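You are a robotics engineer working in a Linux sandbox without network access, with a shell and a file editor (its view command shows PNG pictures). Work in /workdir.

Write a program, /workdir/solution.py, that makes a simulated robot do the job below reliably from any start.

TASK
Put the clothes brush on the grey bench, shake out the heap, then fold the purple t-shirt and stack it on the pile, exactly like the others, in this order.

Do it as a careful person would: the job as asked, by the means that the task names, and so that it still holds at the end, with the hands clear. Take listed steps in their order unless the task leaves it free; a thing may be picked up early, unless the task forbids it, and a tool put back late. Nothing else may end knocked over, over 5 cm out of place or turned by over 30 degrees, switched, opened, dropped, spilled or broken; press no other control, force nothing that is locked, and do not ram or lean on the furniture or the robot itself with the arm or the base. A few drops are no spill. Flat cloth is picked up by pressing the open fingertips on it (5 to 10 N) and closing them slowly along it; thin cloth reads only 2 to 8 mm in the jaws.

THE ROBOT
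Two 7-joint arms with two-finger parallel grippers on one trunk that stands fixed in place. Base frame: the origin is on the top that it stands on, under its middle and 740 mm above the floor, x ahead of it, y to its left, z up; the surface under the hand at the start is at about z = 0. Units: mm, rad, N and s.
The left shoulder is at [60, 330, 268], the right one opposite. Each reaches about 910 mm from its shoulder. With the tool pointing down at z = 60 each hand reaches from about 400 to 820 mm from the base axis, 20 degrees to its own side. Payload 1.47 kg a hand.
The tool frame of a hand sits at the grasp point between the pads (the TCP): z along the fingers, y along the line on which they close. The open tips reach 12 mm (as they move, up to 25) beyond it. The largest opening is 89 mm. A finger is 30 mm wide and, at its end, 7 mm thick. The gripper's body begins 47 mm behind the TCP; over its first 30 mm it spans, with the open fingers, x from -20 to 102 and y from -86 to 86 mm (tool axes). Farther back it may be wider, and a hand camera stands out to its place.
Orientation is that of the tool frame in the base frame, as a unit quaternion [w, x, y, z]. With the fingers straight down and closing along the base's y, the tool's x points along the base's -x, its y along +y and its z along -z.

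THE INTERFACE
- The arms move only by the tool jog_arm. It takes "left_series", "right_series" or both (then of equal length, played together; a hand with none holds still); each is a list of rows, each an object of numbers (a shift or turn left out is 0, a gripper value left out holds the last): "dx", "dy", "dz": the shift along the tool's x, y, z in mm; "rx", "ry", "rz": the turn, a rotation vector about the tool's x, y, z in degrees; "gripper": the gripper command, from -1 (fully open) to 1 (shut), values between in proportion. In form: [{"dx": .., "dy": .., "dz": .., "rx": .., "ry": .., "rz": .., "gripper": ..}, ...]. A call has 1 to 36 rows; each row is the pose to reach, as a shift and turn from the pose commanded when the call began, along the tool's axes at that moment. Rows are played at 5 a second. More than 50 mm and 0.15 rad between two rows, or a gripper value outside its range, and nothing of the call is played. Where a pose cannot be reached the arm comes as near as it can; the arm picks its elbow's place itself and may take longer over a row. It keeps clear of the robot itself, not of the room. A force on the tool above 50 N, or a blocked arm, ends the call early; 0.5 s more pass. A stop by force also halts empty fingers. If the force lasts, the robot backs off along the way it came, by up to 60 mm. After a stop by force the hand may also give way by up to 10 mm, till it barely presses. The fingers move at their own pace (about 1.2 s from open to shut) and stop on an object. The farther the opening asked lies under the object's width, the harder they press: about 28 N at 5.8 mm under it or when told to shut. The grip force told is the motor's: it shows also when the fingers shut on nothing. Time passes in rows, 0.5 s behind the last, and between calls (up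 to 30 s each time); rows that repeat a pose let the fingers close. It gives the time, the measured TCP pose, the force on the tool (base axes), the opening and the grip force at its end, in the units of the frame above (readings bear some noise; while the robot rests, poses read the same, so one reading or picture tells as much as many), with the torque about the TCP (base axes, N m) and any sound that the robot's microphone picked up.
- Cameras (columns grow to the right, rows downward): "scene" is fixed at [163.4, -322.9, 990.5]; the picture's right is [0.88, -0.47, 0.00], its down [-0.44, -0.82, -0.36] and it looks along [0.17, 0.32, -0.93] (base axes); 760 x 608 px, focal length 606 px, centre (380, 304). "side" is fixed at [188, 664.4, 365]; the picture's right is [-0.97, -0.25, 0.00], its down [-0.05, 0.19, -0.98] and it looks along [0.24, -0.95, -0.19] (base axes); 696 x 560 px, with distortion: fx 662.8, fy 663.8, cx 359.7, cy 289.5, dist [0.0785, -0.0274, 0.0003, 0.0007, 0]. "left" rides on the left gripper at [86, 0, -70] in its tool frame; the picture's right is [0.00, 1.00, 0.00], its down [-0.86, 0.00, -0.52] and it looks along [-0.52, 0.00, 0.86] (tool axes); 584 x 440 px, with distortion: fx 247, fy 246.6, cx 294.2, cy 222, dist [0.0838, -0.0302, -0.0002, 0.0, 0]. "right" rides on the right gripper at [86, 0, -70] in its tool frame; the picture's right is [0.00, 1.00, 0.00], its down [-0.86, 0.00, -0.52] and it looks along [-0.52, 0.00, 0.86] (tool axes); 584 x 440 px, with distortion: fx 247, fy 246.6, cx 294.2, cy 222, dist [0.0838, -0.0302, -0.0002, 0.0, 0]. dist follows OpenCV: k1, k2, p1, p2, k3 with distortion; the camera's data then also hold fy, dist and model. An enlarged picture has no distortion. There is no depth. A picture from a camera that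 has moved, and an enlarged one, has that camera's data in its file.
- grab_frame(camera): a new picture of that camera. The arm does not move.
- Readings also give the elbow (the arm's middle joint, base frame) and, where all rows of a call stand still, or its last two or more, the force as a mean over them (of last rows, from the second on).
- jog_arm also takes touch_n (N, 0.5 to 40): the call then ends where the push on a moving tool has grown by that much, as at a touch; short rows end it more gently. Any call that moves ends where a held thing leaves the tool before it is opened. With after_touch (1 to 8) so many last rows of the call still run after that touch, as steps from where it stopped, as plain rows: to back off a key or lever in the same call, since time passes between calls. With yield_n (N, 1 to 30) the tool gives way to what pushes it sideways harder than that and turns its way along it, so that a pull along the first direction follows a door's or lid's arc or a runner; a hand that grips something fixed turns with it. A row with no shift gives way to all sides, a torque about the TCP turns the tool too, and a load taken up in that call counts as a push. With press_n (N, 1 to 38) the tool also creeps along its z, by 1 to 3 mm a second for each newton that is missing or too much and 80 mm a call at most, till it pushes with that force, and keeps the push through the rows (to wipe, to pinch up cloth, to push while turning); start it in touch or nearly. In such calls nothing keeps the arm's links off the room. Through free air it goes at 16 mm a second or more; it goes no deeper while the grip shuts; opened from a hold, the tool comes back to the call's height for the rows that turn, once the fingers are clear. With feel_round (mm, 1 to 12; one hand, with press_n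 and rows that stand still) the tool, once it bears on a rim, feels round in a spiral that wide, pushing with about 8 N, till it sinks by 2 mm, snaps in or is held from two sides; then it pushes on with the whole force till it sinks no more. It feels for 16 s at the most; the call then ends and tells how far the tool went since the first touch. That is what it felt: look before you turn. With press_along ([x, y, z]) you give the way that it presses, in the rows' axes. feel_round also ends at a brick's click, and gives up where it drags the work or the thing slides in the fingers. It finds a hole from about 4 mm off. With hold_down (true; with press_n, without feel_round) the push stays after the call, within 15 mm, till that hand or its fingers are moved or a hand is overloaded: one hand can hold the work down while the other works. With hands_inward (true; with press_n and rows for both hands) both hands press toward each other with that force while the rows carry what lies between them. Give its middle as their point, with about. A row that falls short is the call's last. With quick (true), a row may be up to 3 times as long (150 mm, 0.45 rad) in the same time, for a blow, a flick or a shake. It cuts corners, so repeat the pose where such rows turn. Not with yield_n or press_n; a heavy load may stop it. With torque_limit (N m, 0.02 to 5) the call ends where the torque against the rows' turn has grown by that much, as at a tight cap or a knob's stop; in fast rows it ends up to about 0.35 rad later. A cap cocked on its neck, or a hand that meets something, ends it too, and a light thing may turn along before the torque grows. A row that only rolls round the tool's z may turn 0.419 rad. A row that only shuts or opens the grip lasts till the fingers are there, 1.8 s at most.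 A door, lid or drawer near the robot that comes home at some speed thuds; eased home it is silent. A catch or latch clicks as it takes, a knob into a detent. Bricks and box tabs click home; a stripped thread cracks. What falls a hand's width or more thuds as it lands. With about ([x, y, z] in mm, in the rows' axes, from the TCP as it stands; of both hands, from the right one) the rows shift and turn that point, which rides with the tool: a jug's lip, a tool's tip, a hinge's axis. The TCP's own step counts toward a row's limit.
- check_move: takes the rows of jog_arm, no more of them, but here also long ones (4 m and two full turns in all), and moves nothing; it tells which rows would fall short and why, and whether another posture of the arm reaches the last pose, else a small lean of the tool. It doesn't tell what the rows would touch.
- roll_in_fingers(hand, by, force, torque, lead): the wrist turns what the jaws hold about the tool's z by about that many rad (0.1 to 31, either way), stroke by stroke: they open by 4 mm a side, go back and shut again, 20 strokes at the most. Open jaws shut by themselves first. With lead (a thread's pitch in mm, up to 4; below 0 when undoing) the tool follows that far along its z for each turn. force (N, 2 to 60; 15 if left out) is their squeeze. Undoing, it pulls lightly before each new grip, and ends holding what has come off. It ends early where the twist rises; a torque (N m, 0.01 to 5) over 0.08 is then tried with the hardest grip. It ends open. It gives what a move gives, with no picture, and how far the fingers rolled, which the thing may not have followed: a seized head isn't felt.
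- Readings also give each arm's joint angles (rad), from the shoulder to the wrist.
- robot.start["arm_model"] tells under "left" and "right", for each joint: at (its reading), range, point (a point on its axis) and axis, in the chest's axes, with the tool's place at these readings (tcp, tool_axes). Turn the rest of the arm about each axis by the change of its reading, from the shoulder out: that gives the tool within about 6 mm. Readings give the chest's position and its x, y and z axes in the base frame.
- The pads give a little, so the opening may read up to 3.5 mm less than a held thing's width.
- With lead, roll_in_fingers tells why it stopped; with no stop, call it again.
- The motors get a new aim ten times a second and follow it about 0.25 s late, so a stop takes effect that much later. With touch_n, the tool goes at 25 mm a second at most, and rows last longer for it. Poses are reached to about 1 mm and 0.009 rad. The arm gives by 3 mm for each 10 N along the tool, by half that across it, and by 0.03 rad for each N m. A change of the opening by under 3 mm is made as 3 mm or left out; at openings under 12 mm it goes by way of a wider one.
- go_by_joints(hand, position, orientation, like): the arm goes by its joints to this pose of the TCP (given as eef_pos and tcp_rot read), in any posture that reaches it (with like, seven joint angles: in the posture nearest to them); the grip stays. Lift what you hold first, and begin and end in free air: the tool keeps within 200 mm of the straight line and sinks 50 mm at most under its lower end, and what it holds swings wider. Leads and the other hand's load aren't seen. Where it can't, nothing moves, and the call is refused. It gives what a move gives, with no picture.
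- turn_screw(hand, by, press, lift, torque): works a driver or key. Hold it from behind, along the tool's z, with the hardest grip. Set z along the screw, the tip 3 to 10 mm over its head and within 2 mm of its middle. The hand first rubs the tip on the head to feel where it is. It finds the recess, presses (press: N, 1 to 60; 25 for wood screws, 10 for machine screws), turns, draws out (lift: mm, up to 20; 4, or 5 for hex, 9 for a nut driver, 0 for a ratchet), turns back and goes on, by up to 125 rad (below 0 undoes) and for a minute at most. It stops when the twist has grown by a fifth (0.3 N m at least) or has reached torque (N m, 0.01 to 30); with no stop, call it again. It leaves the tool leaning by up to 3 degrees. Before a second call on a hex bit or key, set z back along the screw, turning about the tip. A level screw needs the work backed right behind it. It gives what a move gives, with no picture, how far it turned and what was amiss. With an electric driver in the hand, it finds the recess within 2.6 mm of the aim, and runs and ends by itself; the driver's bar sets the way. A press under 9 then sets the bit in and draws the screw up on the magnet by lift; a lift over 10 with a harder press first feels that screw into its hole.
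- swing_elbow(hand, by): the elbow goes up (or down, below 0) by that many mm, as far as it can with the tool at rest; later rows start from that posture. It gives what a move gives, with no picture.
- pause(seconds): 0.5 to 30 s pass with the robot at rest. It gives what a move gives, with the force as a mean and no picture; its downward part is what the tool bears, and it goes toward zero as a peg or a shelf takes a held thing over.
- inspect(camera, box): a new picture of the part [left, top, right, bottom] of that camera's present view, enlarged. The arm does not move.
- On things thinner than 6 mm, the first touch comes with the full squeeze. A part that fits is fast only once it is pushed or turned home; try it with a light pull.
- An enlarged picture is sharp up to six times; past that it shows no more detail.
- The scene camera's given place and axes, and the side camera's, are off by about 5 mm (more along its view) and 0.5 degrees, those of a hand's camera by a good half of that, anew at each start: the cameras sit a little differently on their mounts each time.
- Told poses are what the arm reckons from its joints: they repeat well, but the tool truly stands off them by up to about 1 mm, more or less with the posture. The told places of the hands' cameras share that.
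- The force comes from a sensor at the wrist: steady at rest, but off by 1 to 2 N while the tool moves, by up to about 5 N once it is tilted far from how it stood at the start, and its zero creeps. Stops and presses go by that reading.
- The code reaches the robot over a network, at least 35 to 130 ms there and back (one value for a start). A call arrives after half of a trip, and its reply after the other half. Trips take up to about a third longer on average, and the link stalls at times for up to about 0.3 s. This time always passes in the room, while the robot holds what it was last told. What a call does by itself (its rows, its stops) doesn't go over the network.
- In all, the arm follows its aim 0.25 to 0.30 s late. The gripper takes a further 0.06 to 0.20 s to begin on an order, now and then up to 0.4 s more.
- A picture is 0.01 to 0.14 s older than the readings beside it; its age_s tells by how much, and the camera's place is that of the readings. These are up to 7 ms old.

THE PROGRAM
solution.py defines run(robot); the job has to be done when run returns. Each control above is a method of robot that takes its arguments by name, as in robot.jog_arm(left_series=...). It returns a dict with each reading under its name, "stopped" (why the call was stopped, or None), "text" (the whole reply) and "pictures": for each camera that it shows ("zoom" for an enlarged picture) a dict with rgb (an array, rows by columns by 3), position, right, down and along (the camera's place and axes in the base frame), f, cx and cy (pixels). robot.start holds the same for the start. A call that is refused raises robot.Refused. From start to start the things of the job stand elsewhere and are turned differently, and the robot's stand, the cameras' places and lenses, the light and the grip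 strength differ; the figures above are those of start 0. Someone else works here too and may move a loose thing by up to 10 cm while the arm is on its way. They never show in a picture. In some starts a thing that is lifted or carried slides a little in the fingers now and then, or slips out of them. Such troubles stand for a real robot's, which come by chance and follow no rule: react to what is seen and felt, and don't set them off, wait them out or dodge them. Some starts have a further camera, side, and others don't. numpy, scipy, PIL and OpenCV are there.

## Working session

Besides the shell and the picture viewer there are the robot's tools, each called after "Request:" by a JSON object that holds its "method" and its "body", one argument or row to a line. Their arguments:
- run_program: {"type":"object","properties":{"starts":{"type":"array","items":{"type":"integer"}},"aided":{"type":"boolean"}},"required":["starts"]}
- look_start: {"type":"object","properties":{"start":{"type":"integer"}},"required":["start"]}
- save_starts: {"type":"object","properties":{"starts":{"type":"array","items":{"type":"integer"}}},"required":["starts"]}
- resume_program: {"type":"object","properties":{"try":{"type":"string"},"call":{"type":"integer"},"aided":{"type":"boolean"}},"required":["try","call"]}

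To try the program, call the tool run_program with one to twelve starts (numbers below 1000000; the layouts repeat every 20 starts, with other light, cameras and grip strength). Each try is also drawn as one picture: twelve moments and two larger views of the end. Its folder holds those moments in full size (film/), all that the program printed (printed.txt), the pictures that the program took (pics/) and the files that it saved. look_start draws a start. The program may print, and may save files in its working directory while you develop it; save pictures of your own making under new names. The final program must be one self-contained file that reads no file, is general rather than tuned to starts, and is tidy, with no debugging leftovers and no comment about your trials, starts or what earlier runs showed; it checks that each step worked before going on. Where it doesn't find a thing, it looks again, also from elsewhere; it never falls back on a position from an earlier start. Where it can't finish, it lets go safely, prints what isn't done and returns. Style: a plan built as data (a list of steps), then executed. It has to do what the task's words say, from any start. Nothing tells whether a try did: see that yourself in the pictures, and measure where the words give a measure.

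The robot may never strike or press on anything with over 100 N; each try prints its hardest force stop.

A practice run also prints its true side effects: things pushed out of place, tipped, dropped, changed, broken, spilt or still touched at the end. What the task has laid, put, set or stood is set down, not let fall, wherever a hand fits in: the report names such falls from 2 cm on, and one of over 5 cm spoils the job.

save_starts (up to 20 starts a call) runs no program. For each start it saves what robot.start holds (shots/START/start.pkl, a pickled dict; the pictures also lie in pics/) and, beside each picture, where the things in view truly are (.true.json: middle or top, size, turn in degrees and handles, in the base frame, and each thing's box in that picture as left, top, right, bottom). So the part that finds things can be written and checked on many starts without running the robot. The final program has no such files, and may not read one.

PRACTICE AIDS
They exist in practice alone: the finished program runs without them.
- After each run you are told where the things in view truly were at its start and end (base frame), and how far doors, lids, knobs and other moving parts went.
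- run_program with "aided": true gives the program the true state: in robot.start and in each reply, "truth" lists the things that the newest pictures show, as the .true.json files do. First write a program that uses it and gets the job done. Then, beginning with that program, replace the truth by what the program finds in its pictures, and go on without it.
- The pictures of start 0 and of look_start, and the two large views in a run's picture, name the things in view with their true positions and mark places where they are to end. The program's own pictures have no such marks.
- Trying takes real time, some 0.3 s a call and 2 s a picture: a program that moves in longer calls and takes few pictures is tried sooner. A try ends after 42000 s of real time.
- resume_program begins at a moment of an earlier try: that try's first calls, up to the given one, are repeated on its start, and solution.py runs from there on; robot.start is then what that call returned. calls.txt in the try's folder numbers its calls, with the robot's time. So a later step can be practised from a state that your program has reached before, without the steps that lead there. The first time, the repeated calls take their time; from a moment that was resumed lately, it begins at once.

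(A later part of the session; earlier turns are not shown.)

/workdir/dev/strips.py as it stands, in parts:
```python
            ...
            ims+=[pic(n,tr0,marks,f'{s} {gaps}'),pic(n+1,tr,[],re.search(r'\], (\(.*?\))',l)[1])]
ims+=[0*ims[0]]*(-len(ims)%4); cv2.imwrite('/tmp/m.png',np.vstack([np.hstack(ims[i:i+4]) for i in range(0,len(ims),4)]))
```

Request:
{"method": "run_program", "body": {
  "starts": [81,82,83,84,85,87,89,92,93,95,96,97]
}}

```text
start 81: the program ran to its end; ended at 765 s after 382 calls; force stops 0; side effects: wash basket was pushed out of place; tee is still touched; picture: runs/026_start81/film.png
truly, at the start (base frame, mm): clothes brush middle [396.0, -383.0, 59.0], turned -11.0 degrees; grey bench top [345.0, -253.0, 0.0], turned -90.0 degrees; purple t-shirt middle [353.0, -65.0, 44.0], its own corners (two of the hem, then the upper outer ends) [[447.0, -58.0, 3.0], [343.0, -84.0, 2.0], [434.0, 59.0, 12.0], [422.0, -125.0, 1.0]], the middle of its top edge [244.0, -34.0, 4.0], 12% lying open; laundry tray middle [401.0, 203.0, 25.0], turned 177.0 degrees; folded pink t-shirt middle [409.0, -484.0, 34.0], turned -94.0 degrees; folded grey t-shirt middle [426.0, -486.0, 14.0], turned -97.0 degrees; shirt board middle [416.0, -480.0, 3.0], turned -95.0 degrees
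truly, at the end (base frame, mm): clothes brush middle [568.0, -732.0, 15.0], turned 0.0 degrees; grey bench top [345.0, -253.0, 0.0], turned -90.0 degrees; purple t-shirt middle [345.0, 79.0, 100.0], its own corners (two of the hem, then the upper outer ends) [[295.0, 168.0, 2.0], [394.0, -126.0, 2.0], [271.0, -152.0, 4.0], [341.0, 201.0, 411.0]], the middle of its top edge [309.0, 171.0, 75.0], 20% lying open; folded pink t-shirt middle [410.0, -483.0, 34.0], turned -94.0 degrees; folded grey t-shirt middle [426.0, -486.0, 14.0], turned -97.0 degrees; shirt board middle [416.0, -480.0, 3.0], turned -95.0 degrees; orange cloth middle [357.0, -827.0, 20.0], its own corners [[300.0, -777.0, 1.0], [266.0, -842.0, 8.0], [453.0, -858.0, 1.0], [405.0, -735.0, 1.0]], 23% lying open; laundry tray middle [32.0, -588.0, 25.0], turned 90.0 degrees
done: look over the bench
done: put the brush on the bench
done: make room
done: shake out the heap
done: spread the shirt
done: fold the first side
done: fold the second side
done: check the folded sides
done: take the hem
done: fold the hem over
done: check the folded shirt
done: take the folded shirt
done: stack it on the pile
done: smooth the shoulders
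could not check the pile: the shirt does not lie square on the pile
done: shake out the heap
could not spread the shirt: no corners of the shirt can be made out that would bring its hem to the right
limit

start 82: the program ran to its end; ended at 737 s after 377 calls; force stops 0; side effects: none; picture: runs/026_start82/film.png
truly, at the start (base frame, mm): clothes brush middle [362.0, -379.0, 59.0], turned 10.0 degrees; grey bench top [345.0, -203.0, 0.0], turned -90.0 degrees; purple t-shirt middle [353.0, -15.0, 44.0], its own corners (two of the hem, then the upper outer ends) [[447.0, -8.0, 3.0], [343.0, -34.0, 2.0], [434.0, 109.0, 12.0], [422.0, -75.0, 1.0]], the middle of its top edge [244.0, 16.0, 4.0], 12% lying open; folded pink t-shirt middle [412.0, -468.0, 34.0], turned -73.0 degrees; laundry tray middle [402.0, 306.0, 25.0], turned -153.0 degrees; folded grey t-shirt middle [423.0, -459.0, 14.0], turned -76.0 degrees; shirt board middle [417.0, -462.0, 3.0], turned -74.0 degrees
truly, at the end (base frame, mm): clothes brush middle [579.0, -685.0, 15.0], turned 0.0 degrees; grey bench top [345.0, -203.0, 0.0], turned -90.0 degrees; purple t-shirt middle [381.0, -475.0, 57.0], its own corners (two of the hem, then the upper outer ends) [[486.0, -365.0, 53.0], [518.0, -484.0, 53.0], [385.0, -439.0, 69.0], [413.0, -404.0, 66.0]], the middle of its top edge [550.0, -425.0, 46.0], 29% lying open; folded pink t-shirt middle [412.0, -468.0, 34.0], turned -73.0 degrees; folded grey t-shirt middle [423.0, -459.0, 14.0], turned -76.0 degrees; shirt board middle [417.0, -462.0, 3.0], turned -74.0 degrees; orange cloth middle [357.0, -777.0, 20.0], its own corners [[300.0, -727.0, 1.0], [266.0, -792.0, 8.0], [453.0, -808.0, 1.0], [405.0, -685.0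, 1.0]], 23% lying open; laundry tray middle [397.0, 314.0, 25.0], turned -154.0 degrees
done: look over the bench
done: put the brush on the bench
done: make room
done: shake out the heap
could not spread the shirt: no corners of the shirt can be made out that would bring its hem to the right
done: shake out the heap
done: spread the shirt
done: fold the first side
done: fold the second side
done: check the folded sides
done: take the hem
done: fold the hem over
done: check the folded shirt
done: take the folded shirt
done: stack it on the pile
done: smooth the shoulders
done: check the pile
done: put the tray back
done: clear the hands

start 83: the program ran to its end; ended at 1009 s after 542 calls; force stops 0; side effects: tee is still touched; picture: runs/026_start83/film.png
truly, at the start (base frame, mm): clothes brush middle [324.0, -326.0, 59.0], turned -2.0 degrees; grey bench top [295.0, -153.0, 0.0], turned -90.0 degrees; purple t-shirt middle [302.0, 59.0, 54.0], its own corners (two of the hem, then the upper outer ends) [[384.0, 20.0, 2.0], [360.0, 38.0, 2.0], [390.0, 107.0, 26.0], [379.0, 100.0, 1.0]], the middle of its top edge [273.0, 68.0, 87.0], 10% lying open; laundry tray middle [343.0, 330.0, 25.0], turned 168.0 degrees; folded pink t-shirt middle [354.0, -423.0, 34.0], turned -85.0 degrees; folded grey t-shirt middle [369.0, -413.0, 14.0], turned -88.0 degrees; shirt board middle [360.0, -419.0, 3.0], turned -86.0 degrees
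truly, at the end (base frame, mm): clothes brush middle [500.0, -659.0, 15.0], turned 0.0 degrees; grey bench top [295.0, -153.0, 0.0], turned -90.0 degrees; purple t-shirt middle [595.0, 129.0, 13.0], its own corners (two of the hem, then the upper outer ends) [[630.0, -242.0, 5.0], [382.0, 82.0, 1.0], [612.0, 519.0, 15.0], [582.0, -68.0, 1.0]], the middle of its top edge [547.0, 181.0, 18.0], 31% lying open; folded pink t-shirt middle [354.0, -423.0, 34.0], turned -85.0 degrees; folded grey t-shirt middle [369.0, -413.0, 14.0], turned -88.0 degrees; orange cloth middle [307.0, -727.0, 20.0], its own corners [[250.0, -677.0, 1.0], [216.0, -742.0, 8.0], [403.0, -758.0, 1.0], [355.0, -635.0, 1.0]], 23% lying open; shirt board middle [360.0, -418.0, 3.0], turned -86.0 degrees; laundry tray middle [7.0, -592.0, 25.0], turned 90.0 degrees
done: look over the bench
could not put the brush on the bench: the fingers did not close on the thing
done: put the brush on the bench
done: make room
done: shake out the heap
done: spread the shirt
done: fold the first side
done: fold the second side
done: check the folded sides
done: take the hem
done: fold the hem over
done: check the folded shirt
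done: take the folded shirt
done: stack it on the pile
could not smooth the shoulders: a shoulder stays rolled up
could not smooth the shoulders: a shoulder stays rolled up
done: shake out the heap
could not spread the shirt: no corners of the shirt can be made out that would bring its hem to the right
done: shake out the heap
could not spread the shirt: no corners of the shirt can be made out that would bring its hem to the right
limit

start 84: the program ran to its end; ended at 778 s after 394 calls; force stops 0; side effects: tee is still touched; picture: runs/026_start84/film.png
truly, at the start (base frame, mm): clothes brush middle [336.0, 5.0, 59.0], turned 4.0 degrees; grey bench top [295.0, 147.0, 0.0], turned -90.0 degrees; purple t-shirt middle [288.0, 356.0, 54.0], its own corners (two of the hem, then the upper outer ends) [[205.0, 394.0, 2.0], [230.0, 376.0, 2.0], [200.0, 307.0, 26.0], [211.0, 314.0, 1.0]], the middle of its top edge [317.0, 346.0, 87.0], 10% lying open; folded pink t-shirt middle [376.0, -88.0, 34.0], turned -79.0 degrees; folded grey t-shirt middle [389.0, -74.0, 14.0], turned -81.0 degrees; shirt board middle [382.0, -83.0, 3.0], turned -80.0 degrees; laundry tray middle [181.0, 650.0, 25.0], turned -156.0 degrees
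truly, at the end (base frame, mm): clothes brush middle [517.0, -312.0, 15.0], turned 0.0 degrees; grey bench top [295.0, 147.0, 0.0], turned -90.0 degrees; purple t-shirt middle [268.0, 501.0, 64.0], its own corners (two of the hem, then the upper outer ends) [[242.0, 188.0, 7.0], [284.0, 488.0, 2.0], [358.0, 667.0, 295.0], [188.0, 328.0, 1.0]], the middle of its top edge [312.0, 597.0, 2.0], 22% lying open; folded grey t-shirt middle [389.0, -74.0, 14.0], turned -81.0 degrees; shirt board middle [382.0, -83.0, 3.0], turned -80.0 degrees; folded pink t-shirt middle [376.0, -88.0, 34.0], turned -79.0 degrees; laundry tray middle [32.0, 592.0, 25.0], turned -90.0 degrees
done: look over the bench
done: put the brush on the bench
done: make room
done: shake out the heap
could not spread the shirt: no corners of the shirt can be made out that would bring its hem to the right
done: shake out the heap
could not spread the shirt: the shirt does not come to lie flat
done: shake out the heap
could not spread the shirt: no corners of the shirt can be made out that would bring its hem to the right
limit

start 85: the program ran to its end; ended at 790 s after 409 calls; force stops 1, the hardest at 57 N; side effects: tee is still touched; picture: runs/026_start85/film.png
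truly, at the start (base frame, mm): clothes brush middle [334.0, -23.0, 59.0], turned 14.0 degrees; grey bench top [295.0, 147.0, 0.0], turned -90.0 degrees; purple t-shirt middle [303.0, 358.0, 54.0], its own corners (two of the hem, then the upper outer ends) [[384.0, 320.0, 2.0], [360.0, 338.0, 2.0], [391.0, 407.0, 26.0], [379.0, 400.0, 1.0]], the middle of its top edge [273.0, 368.0, 88.0], 10% lying open; folded pink t-shirt middle [390.0, -108.0, 34.0], turned -69.0 degrees; laundry tray middle [196.0, 655.0, 25.0], turned 177.0 degrees; folded grey t-shirt middle [400.0, -104.0, 14.0], turned -71.0 degrees; shirt board middle [395.0, -102.0, 3.0], turned -70.0 degrees
truly, at the end (base frame, mm): clothes brush middle [537.0, -327.0, 15.0], turned 0.0 degrees; grey bench top [295.0, 147.0, 0.0], turned -90.0 degrees; purple t-shirt middle [365.0, 633.0, 96.0], its own corners (two of the hem, then the upper outer ends) [[355.0, 619.0, 188.0], [291.0, 617.0, 2.0], [384.0, 677.0, 289.0], [299.0, 504.0, 1.0]], the middle of its top edge [300.0, 532.0, 41.0], 13% lying open; orange cloth middle [306.0, -427.0, 20.0], its own corners [[250.0, -377.0, 1.0], [215.0, -442.0, 8.0], [403.0, -459.0, 1.0], [354.0, -335.0, 1.0]], 23% lying open
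done: look over the bench
done: put the brush on the bench
done: make room
done: shake out the heap
done: spread the shirt
done: fold the first side
done: fold the second side
done: check the folded sides
done: take the hem
done: fold the hem over
done: check the folded shirt
done: take the folded shirt
done: stack it on the pile
could not smooth the shoulders: the arm was stopped: stopped in row 21 (right hand): the force on the tool passed its limit at 57 N (the readings are from after the stop); the commanded pose is now the measured one
could not smooth the shoulders: the arm was stopped: stopped in row 18 (right hand): the arm was blocked; the commanded pose is now the measured one
done: shake out the heap
could not spread the shirt: no corners of the shirt can be made out that would bring its hem to the right
limit

start 87: the program ran to its end; ended at 877 s after 455 calls; force stops 0; side effects: none; picture: runs/026_start87/film.png
truly, at the start (base frame, mm): clothes brush middle [337.0, -364.0, 59.0], turned -15.0 degrees; grey bench top [245.0, -203.0, 0.0], turned -90.0 degrees; purple t-shirt middle [252.0, 9.0, 54.0], its own corners (two of the hem, then the upper outer ends) [[334.0, -30.0, 2.0], [310.0, -12.0, 2.0], [340.0, 57.0, 26.0], [329.0, 50.0, 1.0]], the middle of its top edge [223.0, 18.0, 87.0], 10% lying open; laundry tray middle [372.0, 302.0, 25.0], turned 164.0 degrees
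truly, at the end (base frame, mm): clothes brush middle [472.0, -730.0, 15.0], turned 0.0 degrees; grey bench top [245.0, -203.0, 0.0], turned -90.0 degrees; purple t-shirt middle [545.0, 186.0, 17.0], its own corners (two of the hem, then the upper outer ends) [[344.0, 43.0, 5.0], [580.0, -242.0, 11.0], [511.0, 231.0, 1.0], [584.0, 451.0, 56.0]], the middle of its top edge [542.0, 458.0, 13.0], 33% lying open; folded grey t-shirt middle [360.0, -466.0, 14.0], turned -100.0 degrees; folded pink t-shirt middle [345.0, -465.0, 34.0], turned -98.0 degrees; shirt board middle [352.0, -462.0, 3.0], turned -99.0 degrees
done: look over the bench
could not put the brush on the bench: the fingers did not close on the thing
done: put the brush on the bench
done: make room
done: shake out the heap
done: spread the shirt
could not fold the first side: the first side does not fold
done: spread the shirt
done: fold the first side
done: fold the second side
could not check the folded sides: the folded shirt measures 671 by 310 mm
done: shake out the heap
could not spread the shirt: no corners of the shirt can be made out that would bring its hem to the right
limit

start 89: the program ran to its end; ended at 902 s after 466 calls; force stops 0; side effects: tee is still touched; picture: runs/026_start89/film.png
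truly, at the start (base frame, mm): clothes brush middle [310.0, 10.0, 59.0], turned -9.0 degrees; grey bench top [295.0, 147.0, 0.0], turned -90.0 degrees; purple t-shirt middle [303.0, 358.0, 54.0], its own corners (two of the hem, then the upper outer ends) [[384.0, 320.0, 2.0], [360.0, 338.0, 2.0], [391.0, 407.0, 26.0], [379.0, 400.0, 1.0]], the middle of its top edge [273.0, 368.0, 88.0], 10% lying open; folded pink t-shirt middle [328.0, -90.0, 34.0], turned -92.0 degrees; folded grey t-shirt middle [345.0, -89.0, 14.0], turned -94.0 degrees; shirt board middle [335.0, -87.0, 3.0], turned -93.0 degrees; laundry tray middle [194.0, 644.0, 25.0], turned -177.0 degrees
truly, at the end (base frame, mm): clothes brush middle [506.0, -335.0, 15.0], turned 0.0 degrees; grey bench top [295.0, 147.0, 0.0], turned -90.0 degrees; purple t-shirt middle [407.0, 479.0, 7.0], its own corners (two of the hem, then the upper outer ends) [[600.0, 146.0, 5.0], [271.0, 113.0, 2.0], [319.0, 650.0, 1.0], [642.0, 691.0, 2.0]], the middle of its top edge [326.0, 720.0, 2.0], 72% lying open; folded grey t-shirt middle [345.0, -89.0, 14.0], turned -94.0 degrees; shirt board middle [335.0, -87.0, 3.0], turned -93.0 degrees; folded pink t-shirt middle [328.0, -90.0, 34.0], turned -92.0 degrees; laundry tray middle [33.0, 594.0, 25.0], turned -90.0 degrees
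done: look over the bench
done: put the brush on the bench
done: make room
done: shake out the heap
could not spread the shirt: no corners of the shirt can be made out that would bring its hem to the right
done: shake out the heap
could not spread the shirt: no corners of the shirt can be made out that would bring its hem to the right
done: shake out the heap
done: spread the shirt
done: fold the first side
done: fold the second side
could not check the folded sides: the folded shirt measures 676 by 326 mm
done: shake out the heap
could not spread the shirt: no corners of the shirt can be made out that would bring its hem to the right
done: shake out the heap
done: spread the shirt
limit

start 92: the program ran to its end; ended at 827 s after 419 calls; force stops 0; side effects: tee is still touched; picture: runs/026_start92/film.png
truly, at the start (base frame, mm): clothes brush middle [302.0, -482.0, 59.0], turned -1.0 degrees; grey bench top [295.0, -303.0, 0.0], turned -90.0 degrees; purple t-shirt middle [287.0, -70.0, 44.0], its own corners (two of the hem, then the upper outer ends) [[193.0, -78.0, 3.0], [297.0, -52.0, 2.0], [206.0, -195.0, 12.0], [218.0, -11.0, 1.0]], the middle of its top edge [396.0, -102.0, 4.0], 12% lying open; laundry tray middle [325.0, 215.0, 25.0], turned 166.0 degrees; light switch rocker middle [685.0, 280.0, 453.0], turned to -7.0 degrees (shut -7.0, open 7.0); orange cloth middle [306.0, -877.0, 20.0], its own corners [[250.0, -827.0, 1.0], [215.0, -892.0, 8.0], [403.0, -909.0, 1.0], [354.0, -785.0, 1.0]], 23% lying open; folded pink t-shirt middle [334.0, -578.0, 34.0], turned -84.0 degrees; folded grey t-shirt middle [349.0, -566.0, 14.0], turned -86.0 degrees; shirt board middle [340.0, -574.0, 3.0], turned -85.0 degrees
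truly, at the end (base frame, mm): clothes brush middle [545.0, -800.0, 15.0], turned 0.0 degrees; grey bench top [295.0, -303.0, 0.0], turned -90.0 degrees; purple t-shirt middle [316.0, -60.0, 33.0], its own corners (two of the hem, then the upper outer ends) [[390.0, 41.0, 3.0], [580.0, -174.0, 2.0], [180.0, -30.0, 12.0], [249.0, -128.0, 1.0]], the middle of its top edge [211.0, -41.0, 86.0], 25% lying open
truly, parts that move: light switch rocker turns from -7 (shut) to 7 (open) degrees: -7 at the start, -7 to -7 on the way, -7 at the end; door lever turns from 0 (shut) to 40 (open) degrees: -0 at the start, -0 to -0 on the way, -0 at the end
done: look over the bench
done: put the brush on the bench
done: make room
done: shake out the heap
could not spread the shirt: no corners of the shirt can be made out that would bring its hem to the right
done: shake out the heap
done: spread the shirt
done: fold the first side
done: fold the second side
done: check the folded sides
done: take the hem
done: fold the hem over
done: check the folded shirt
done: take the folded shirt
done: stack it on the pile
done: smooth the shoulders
could not check the pile: the shirt does not lie square on the pile
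done: shake out the heap
could not spread the shirt: what was held slipped out of the fingers
limit

start 93: the program ran to its end; ended at 629 s after 336 calls; force stops 0; side effects: none; picture: runs/026_start93/film.png
truly, at the start (base frame, mm): clothes brush middle [331.0, -261.0, 59.0], turned 12.0 degrees; grey bench top [345.0, -103.0, 0.0], turned -90.0 degrees; purple t-shirt middle [353.0, 85.0, 44.0], its own corners (two of the hem, then the upper outer ends) [[447.0, 92.0, 3.0], [343.0, 66.0, 2.0], [434.0, 209.0, 12.0], [422.0, 25.0, 1.0]], the middle of its top edge [244.0, 116.0, 4.0], 12% lying open; laundry tray middle [367.0, 392.0, 25.0], turned -169.0 degrees; folded pink t-shirt middle [384.0, -348.0, 34.0], turned -71.0 degrees; folded grey t-shirt middle [395.0, -342.0, 14.0], turned -73.0 degrees; shirt board middle [389.0, -342.0, 3.0], turned -72.0 degrees
truly, at the end (base frame, mm): clothes brush middle [540.0, -557.0, 15.0], turned 0.0 degrees; grey bench top [345.0, -103.0, 0.0], turned -90.0 degrees; purple t-shirt middle [388.0, -315.0, 57.0], its own corners (two of the hem, then the upper outer ends) [[489.0, -219.0, 57.0], [536.0, -304.0, 56.0], [403.0, -256.0, 57.0], [396.0, -293.0, 60.0]], the middle of its top edge [531.0, -224.0, 46.0], 27% lying open; orange cloth middle [357.0, -677.0, 20.0], its own corners [[300.0, -627.0, 1.0], [266.0, -692.0, 8.0], [453.0, -708.0, 1.0], [405.0, -585.0, 1.0]], 23% lying open; folded pink t-shirt middle [400.0, -307.0, 34.0], turned -67.0 degrees; folded grey t-shirt middle [410.0, -305.0, 14.0], turned -70.0 degrees; shirt board middle [405.0, -301.0, 3.0], turned -68.0 degrees
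done: look over the bench
done: put the brush on the bench
done: make room
done: shake out the heap
done: spread the shirt
done: fold the first side
done: fold the second side
done: check the folded sides
done: take the hem
done: fold the hem over
done: check the folded shirt
done: take the folded shirt
done: stack it on the pile
done: smooth the shoulders
done: check the pile
could not put the tray back: what was held slipped out of the fingers
could not put the tray back: the tray is not in sight
could not put the tray back: the tray is not in sight
not done: put the tray back, clear the hands

start 95: the program ran to its end; ended at 839 s after 420 calls; force stops 0; side effects: none; picture: runs/026_start95/film.png
truly, at the start (base frame, mm): clothes brush middle [308.0, -259.0, 59.0], turned 1.0 degrees; grey bench top [295.0, -103.0, 0.0], turned -90.0 degrees; purple t-shirt middle [303.0, 84.0, 44.0], its own corners (two of the hem, then the upper outer ends) [[397.0, 92.0, 3.0], [293.0, 66.0, 2.0], [384.0, 209.0, 12.0], [372.0, 25.0, 1.0]], the middle of its top edge [194.0, 116.0, 4.0], 12% lying open; laundry tray middle [419.0, 451.0, 25.0], turned -168.0 degrees; folded pink t-shirt middle [345.0, -354.0, 34.0], turned -81.0 degrees
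truly, at the end (base frame, mm): clothes brush middle [516.0, -571.0, 15.0], turned 0.0 degrees; grey bench top [295.0, -103.0, 0.0], turned -90.0 degrees; purple t-shirt middle [342.0, 272.0, 9.0], its own corners (two of the hem, then the upper outer ends) [[605.0, 91.0, 11.0], [208.0, -124.0, 1.0], [325.0, 414.0, 2.0], [219.0, 500.0, 14.0]], the middle of its top edge [399.0, 543.0, 5.0], 53% lying open; folded pink t-shirt middle [345.0, -354.0, 34.0], turned -81.0 degrees; folded grey t-shirt middle [358.0, -339.0, 14.0], turned -84.0 degrees; shirt board middle [350.0, -350.0, 3.0], turned -83.0 degrees
done: look over the bench
done: put the brush on the bench
done: make room
could not shake out the heap: what was held slipped out of the fingers
done: shake out the heap
could not spread the shirt: no corners of the shirt can be made out that would bring its hem to the right
done: shake out the heap
done: spread the shirt
done: fold the first side
done: fold the second side
could not check the folded sides: the folded shirt measures 676 by 309 mm
done: shake out the heap
limit

start 96: the program ran to its end; ended at 705 s after 388 calls; force stops 0; side effects: none; picture: runs/026_start96/film.png
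truly, at the start (base frame, mm): clothes brush middle [319.0, 25.0, 59.0], turned -18.0 degrees; grey bench top [295.0, 147.0, 0.0], turned -90.0 degrees; purple t-shirt middle [287.0, 356.0, 54.0], its own corners (two of the hem, then the upper outer ends) [[205.0, 394.0, 2.0], [230.0, 377.0, 2.0], [199.0, 307.0, 26.0], [211.0, 314.0, 1.0]], the middle of its top edge [317.0, 346.0, 87.0], 10% lying open; folded pink t-shirt middle [321.0, -76.0, 34.0], turned -101.0 degrees; folded grey t-shirt middle [337.0, -74.0, 14.0], turned -103.0 degrees; shirt board middle [328.0, -74.0, 3.0], turned -102.0 degrees; laundry tray middle [187.0, 622.0, 25.0], turned -175.0 degrees
truly, at the end (base frame, mm): clothes brush middle [536.0, -327.0, 15.0], turned 45.0 degrees; grey bench top [295.0, 147.0, 0.0], turned -90.0 degrees; purple t-shirt middle [296.0, -86.0, 58.0], its own corners (two of the hem, then the upper outer ends) [[399.0, -62.0, 53.0], [386.0, -150.0, 52.0], [356.0, -50.0, 69.0], [371.0, -37.0, 55.0]], the middle of its top edge [482.0, -115.0, 46.0], 28% lying open; orange cloth middle [307.0, -427.0, 20.0], its own corners [[250.0, -377.0, 1.0], [216.0, -442.0, 8.0], [403.0, -458.0, 1.0], [355.0, -335.0, 1.0]], 23% lying open; laundry tray middle [185.0, 623.0, 25.0], turned -175.0 degrees; folded pink t-shirt middle [321.0, -76.0, 34.0], turned -101.0 degrees
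done: look over the bench
done: put the brush on the bench
done: make room
done: shake out the heap
could not spread the shirt: no corners of the shirt can be made out that would bring its hem to the right
done: shake out the heap
done: spread the shirt
done: fold the first side
done: fold the second side
done: check the folded sides
done: take the hem
done: fold the hem over
done: check the folded shirt
done: take the folded shirt
done: stack it on the pile
done: smooth the shoulders
done: check the pile
done: put the tray back
done: clear the hands

start 97: the program ran to its end; ended at 692 s after 351 calls; force stops 0; side effects: none; picture: runs/026_start97/film.png
truly, at the start (base frame, mm): clothes brush middle [401.0, -300.0, 59.0], turned -21.0 degrees; grey bench top [345.0, -153.0, 0.0], turned -90.0 degrees; purple t-shirt middle [353.0, 35.0, 44.0], its own corners (two of the hem, then the upper outer ends) [[447.0, 42.0, 3.0], [343.0, 16.0, 2.0], [434.0, 159.0, 12.0], [422.0, -25.0, 1.0]], the middle of its top edge [244.0, 66.0, 4.0], 12% lying open; folded pink t-shirt middle [397.0, -402.0, 34.0], turned -104.0 degrees; folded grey t-shirt middle [412.0, -396.0, 14.0], turned -107.0 degrees; shirt board middle [404.0, -399.0, 3.0], turned -105.0 degrees; laundry tray middle [409.0, 368.0, 25.0], turned 153.0 degrees
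truly, at the end (base frame, mm): clothes brush middle [562.0, -683.0, 15.0], turned 0.0 degrees; grey bench top [345.0, -153.0, 0.0], turned -90.0 degrees; purple t-shirt middle [384.0, -386.0, 56.0], its own corners (two of the hem, then the upper outer ends) [[522.0, -340.0, 60.0], [475.0, -490.0, 56.0], [436.0, -356.0, 71.0], [447.0, -327.0, 62.0]], the middle of its top edge [577.0, -420.0, 46.0], 31% lying open; folded pink t-shirt middle [397.0, -402.0, 34.0], turned -104.0 degrees; orange cloth middle [357.0, -727.0, 20.0], its own corners [[300.0, -677.0, 1.0], [266.0, -742.0, 8.0], [453.0, -758.0, 1.0], [405.0, -635.0, 1.0]], 23% lying open; folded grey t-shirt middle [412.0, -396.0, 14.0], turned -107.0 degrees; shirt board middle [404.0, -399.0, 3.0], turned -105.0 degrees; laundry tray middle [403.0, 374.0, 25.0], turned 153.0 degrees
truly, parts that move: light switch rocker turns from -7 (shut) to 7 (open) degrees: -7 at the start, -7 to -7 on the way, -7 at the end
done: look over the bench
done: put the brush on the bench
done: make room
done: shake out the heap
done: spread the shirt
done: fold the first side
done: fold the second side
done: check the folded sides
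done: take the hem
done: fold the hem over
done: check the folded shirt
done: take the folded shirt
done: stack it on the pile
done: smooth the shoulders
done: check the pile
done: put the tray back
done: clear the hands
```

```bash
cd /workdir
python - <<'EOF'
import cv2,numpy as np,os
rows=[]
for s in (81,82,83,85,92,93,96,97):
    f=f'runs/026_start{s}/seq.png'
    im=cv2.imread(f); n=im.shape[1]//400; t=[im[:,i*400:(i+1)*400] for i in (0,min(1,n-1),n-1)]
    im=cv2.resize(np.hstack(t),None,fx=.78,fy=.78,interpolation=cv2.INTER_AREA); cv2.putText(im,f'{s} n={n}',(3,16),0,.6,(0,255,255),2); rows.append(im)
cv2.imwrite('/tmp/m.png',np.vstack([np.hstack(rows[i:i+2]) for i in range(0,8,2)]))
EOF
for s in 81 82 83 85 92 93 96 97; do echo "== $s"; grep -E '< see_shoulders|> check_shape|< touch_down|< see_collar' runs/026_start$s/log.txt | cut -c1-110; done
```

```text
== 81
 459.2 > check_shape (Shirt, Box([401.1, 138.6], (682.0, 287.6), 89.9), (675, 284.0), (40, 24), 18) 
 497.8 < see_collar [400.8, 298.0]
 515.2 > check_shape (Shirt, Box([410.8, 94.1], (368.5, 288.0), 90.3), (372.0, 284.0), (25, 24), 15) 
 533.4 < touch_down -200.0
 565.4 < see_shoulders ([177.5, -1.9], {1: 53.3, -1: 63.2})
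 595.8 < see_shoulders ([209.7, -4.6], {1: 5.6, -1: 2.6})
 595.8 > check_shape (Shirt, Box([435.8, -491.2], (370.1, 294.0), -7.8), (362.0, 284.0), (28, 25), 15) 
== 82
 551.8 > check_shape (Shirt, Box([401.6, 187.1], (680.9, 296.0), 91.2), (675, 284.0), (40, 24), 18) 
 593.3 < see_collar [405.9, 278.8]
 605.4 > check_shape (Shirt, Box([414.5, 87.3], (369.9, 297.3), 90.6), (372.0, 284.0), (25, 24), 15) 
 625.9 < touch_down -200.0
 658.7 < see_shoulders ([176.6, -5.9], {1: 67.2, -1: 70.5})
 684.8 < see_shoulders ([177.7, -5.8], {1: 17.6, -1: 13.7})
 684.8 > check_shape (Shirt, Box([401.0, -482.1], (356.9, 300.3), 17.3), (362.0, 284.0), (28, 25), 15) 
== 83
 351.6 > check_shape (Shirt, Box([359.5, 201.6], (673.2, 275.9), 91.3), (675, 284.0), (40, 24), 18) 
 389.5 < see_collar [330.8, 273.5]
 402.2 > check_shape (Shirt, Box([333.3, 82.4], (374.1, 285.4), 92.2), (372.0, 284.0), (25, 24), 15) 
 423.8 < touch_down -162.0
 463.1 < see_shoulders ([160.1, 26.8], {1: 49.6, -1: 54.8})
 492.0 < see_shoulders ([249.5, 33.5], {1: 44.4, -1: 143.5})
 521.1 < see_shoulders ([250.9, 36.5], {1: 45.5, -1: 145.1})
 549.2 < see_shoulders ([251.2, 36.4], {1: 46.5, -1: 145.5})
 580.1 < see_shoulders ([251.8, 35.6], {1: 46.2, -1: 145.3})
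 588.3 < see_shoulders ([251.3, 35.6], {1: 46.2, -1: 145.6})
 616.3 < see_shoulders ([254.0, 34.0], {1: 48.9, -1: 148.0})
 645.1 < see_shoulders ([253.7, 33.3], {1: 48.9, -1: 147.6})
 671.3 < see_shoulders ([254.0, 31.7], {1: 49.6, -1: 148.7})
 702.6 < see_shoulders ([253.9, 31.8], {1: 49.2, -1: 148.0})
== 85
 426.0 > check_shape (Shirt, Box([360.0, 475.6], (678.8, 271.2), 90.7), (675, 284.0), (40, 24), 18) 
 466.3 < see_collar [376.7, 298.3]
 482.4 > check_shape (Shirt, Box([397.7, 112.3], (363.8, 280.0), 96.1), (372.0, 284.0), (25, 24), 15) 
 505.7 < touch_down -200.0
 529.6 < see_shoulders ([152.5, -3.8], {1: 51.6, -1: 52.0})
 558.4 < see_shoulders ([262.5, 2.0], {1: 221.0, -1: 262.5})
 576.8 < see_shoulders ([308.0, -2.7], {1: 266.6, -1: 204.0})
== 92
 425.7 > check_shape (Shirt, Box([368.9, 76.0], (687.2, 274.7), 91.4), (675, 284.0), (40, 24), 18) 
 479.8 < see_collar [333.7, 300.6]
 494.9 > check_shape (Shirt, Box([347.9, 101.9], (381.5, 279.8), 90.7), (372.0, 284.0), (25, 24), 15) 
 519.8 < touch_down -176.0
 554.0 < see_shoulders ([198.9, -7.1], {1: 64.8, -1: 67.9})
 580.8 < see_shoulders ([197.6, -7.9], {1: 33.8, -1: 32.3})
 611.0 < see_shoulders ([198.4, -8.0], {1: 33.6, -1: 30.1})
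 639.6 < see_shoulders ([252.0, -8.7], {1: 53.2, -1: 22.7})
 657.0 < see_shoulders ([251.8, -8.5], {1: 53.6, -1: 23.2})
 657.0 > check_shape (Shirt, Box([390.0, -586.7], (363.5, 275.3), 5.5), (362.0, 284.0), (28, 25), 15) 
== 93
 377.1 > check_shape (Shirt, Box([400.1, 230.5], (677.0, 282.2), 90.3), (675, 284.0), (40, 24), 18) 
 416.9 < see_collar [372.1, 312.2]
 430.1 > check_shape (Shirt, Box([385.8, 108.3], (369.8, 284.4), 93.2), (372.0, 284.0), (25, 24), 15) 
 451.8 < touch_down -200.0
 481.3 < see_shoulders ([184.8, -4.3], {1: 66.5, -1: 56.0})
 509.9 < see_shoulders ([191.2, -3.8], {1: 26.6, -1: 5.7})
 525.2 < see_shoulders ([191.2, -4.0], {1: 26.1, -1: 4.7})
 541.4 < see_shoulders ([191.7, -4.4], {1: 26.4, -1: 4.3})
 541.4 > check_shape (Shirt, Box([408.9, -307.5], (362.4, 285.5), 24.9), (362.0, 284.0), (28, 25), 15) 
== 96
 524.9 > check_shape (Shirt, Box([358.1, 494.7], (685.4, 281.0), 92.2), (675, 284.0), (40, 24), 18) 
 561.9 < see_collar [385.2, 274.7]
 575.9 > check_shape (Shirt, Box([406.2, 96.4], (359.7, 292.7), 94.1), (372.0, 284.0), (25, 24), 15) 
 598.0 < touch_down -184.0
 625.9 < see_shoulders ([156.5, -5.7], {1: 64.0, -1: 53.5})
 655.8 < see_shoulders ([185.7, -15.0], {1: 20.7, -1: -17.9})
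 671.5 < see_shoulders ([186.1, -15.0], {1: 19.7, -1: -18.5})
 671.5 > check_shape (Shirt, Box([333.6, -96.0], (382.1, 288.8), -12.3), (362.0, 284.0), (28, 25), 15) 
== 97
 508.2 > check_shape (Shirt, Box([398.4, 206.6], (683.7, 297.5), 91.9), (675, 284.0), (40, 24), 18) 
 546.5 < see_collar [382.3, 280.6]
 560.6 > check_shape (Shirt, Box([393.0, 89.5], (377.5, 301.2), 92.7), (372.0, 284.0), (25, 24), 15) 
 580.9 < touch_down -200.0
 613.9 < see_shoulders ([184.6, -0.3], {1: 72.1, -1: 67.9})
 642.4 < see_shoulders ([195.8, 2.9], {1: 9.2, -1: 5.8})
 642.4 > check_shape (Shirt, Box([403.1, -402.9], (370.7, 297.5), -13.1), (362.0, 284.0), (28, 25), 15) 
```

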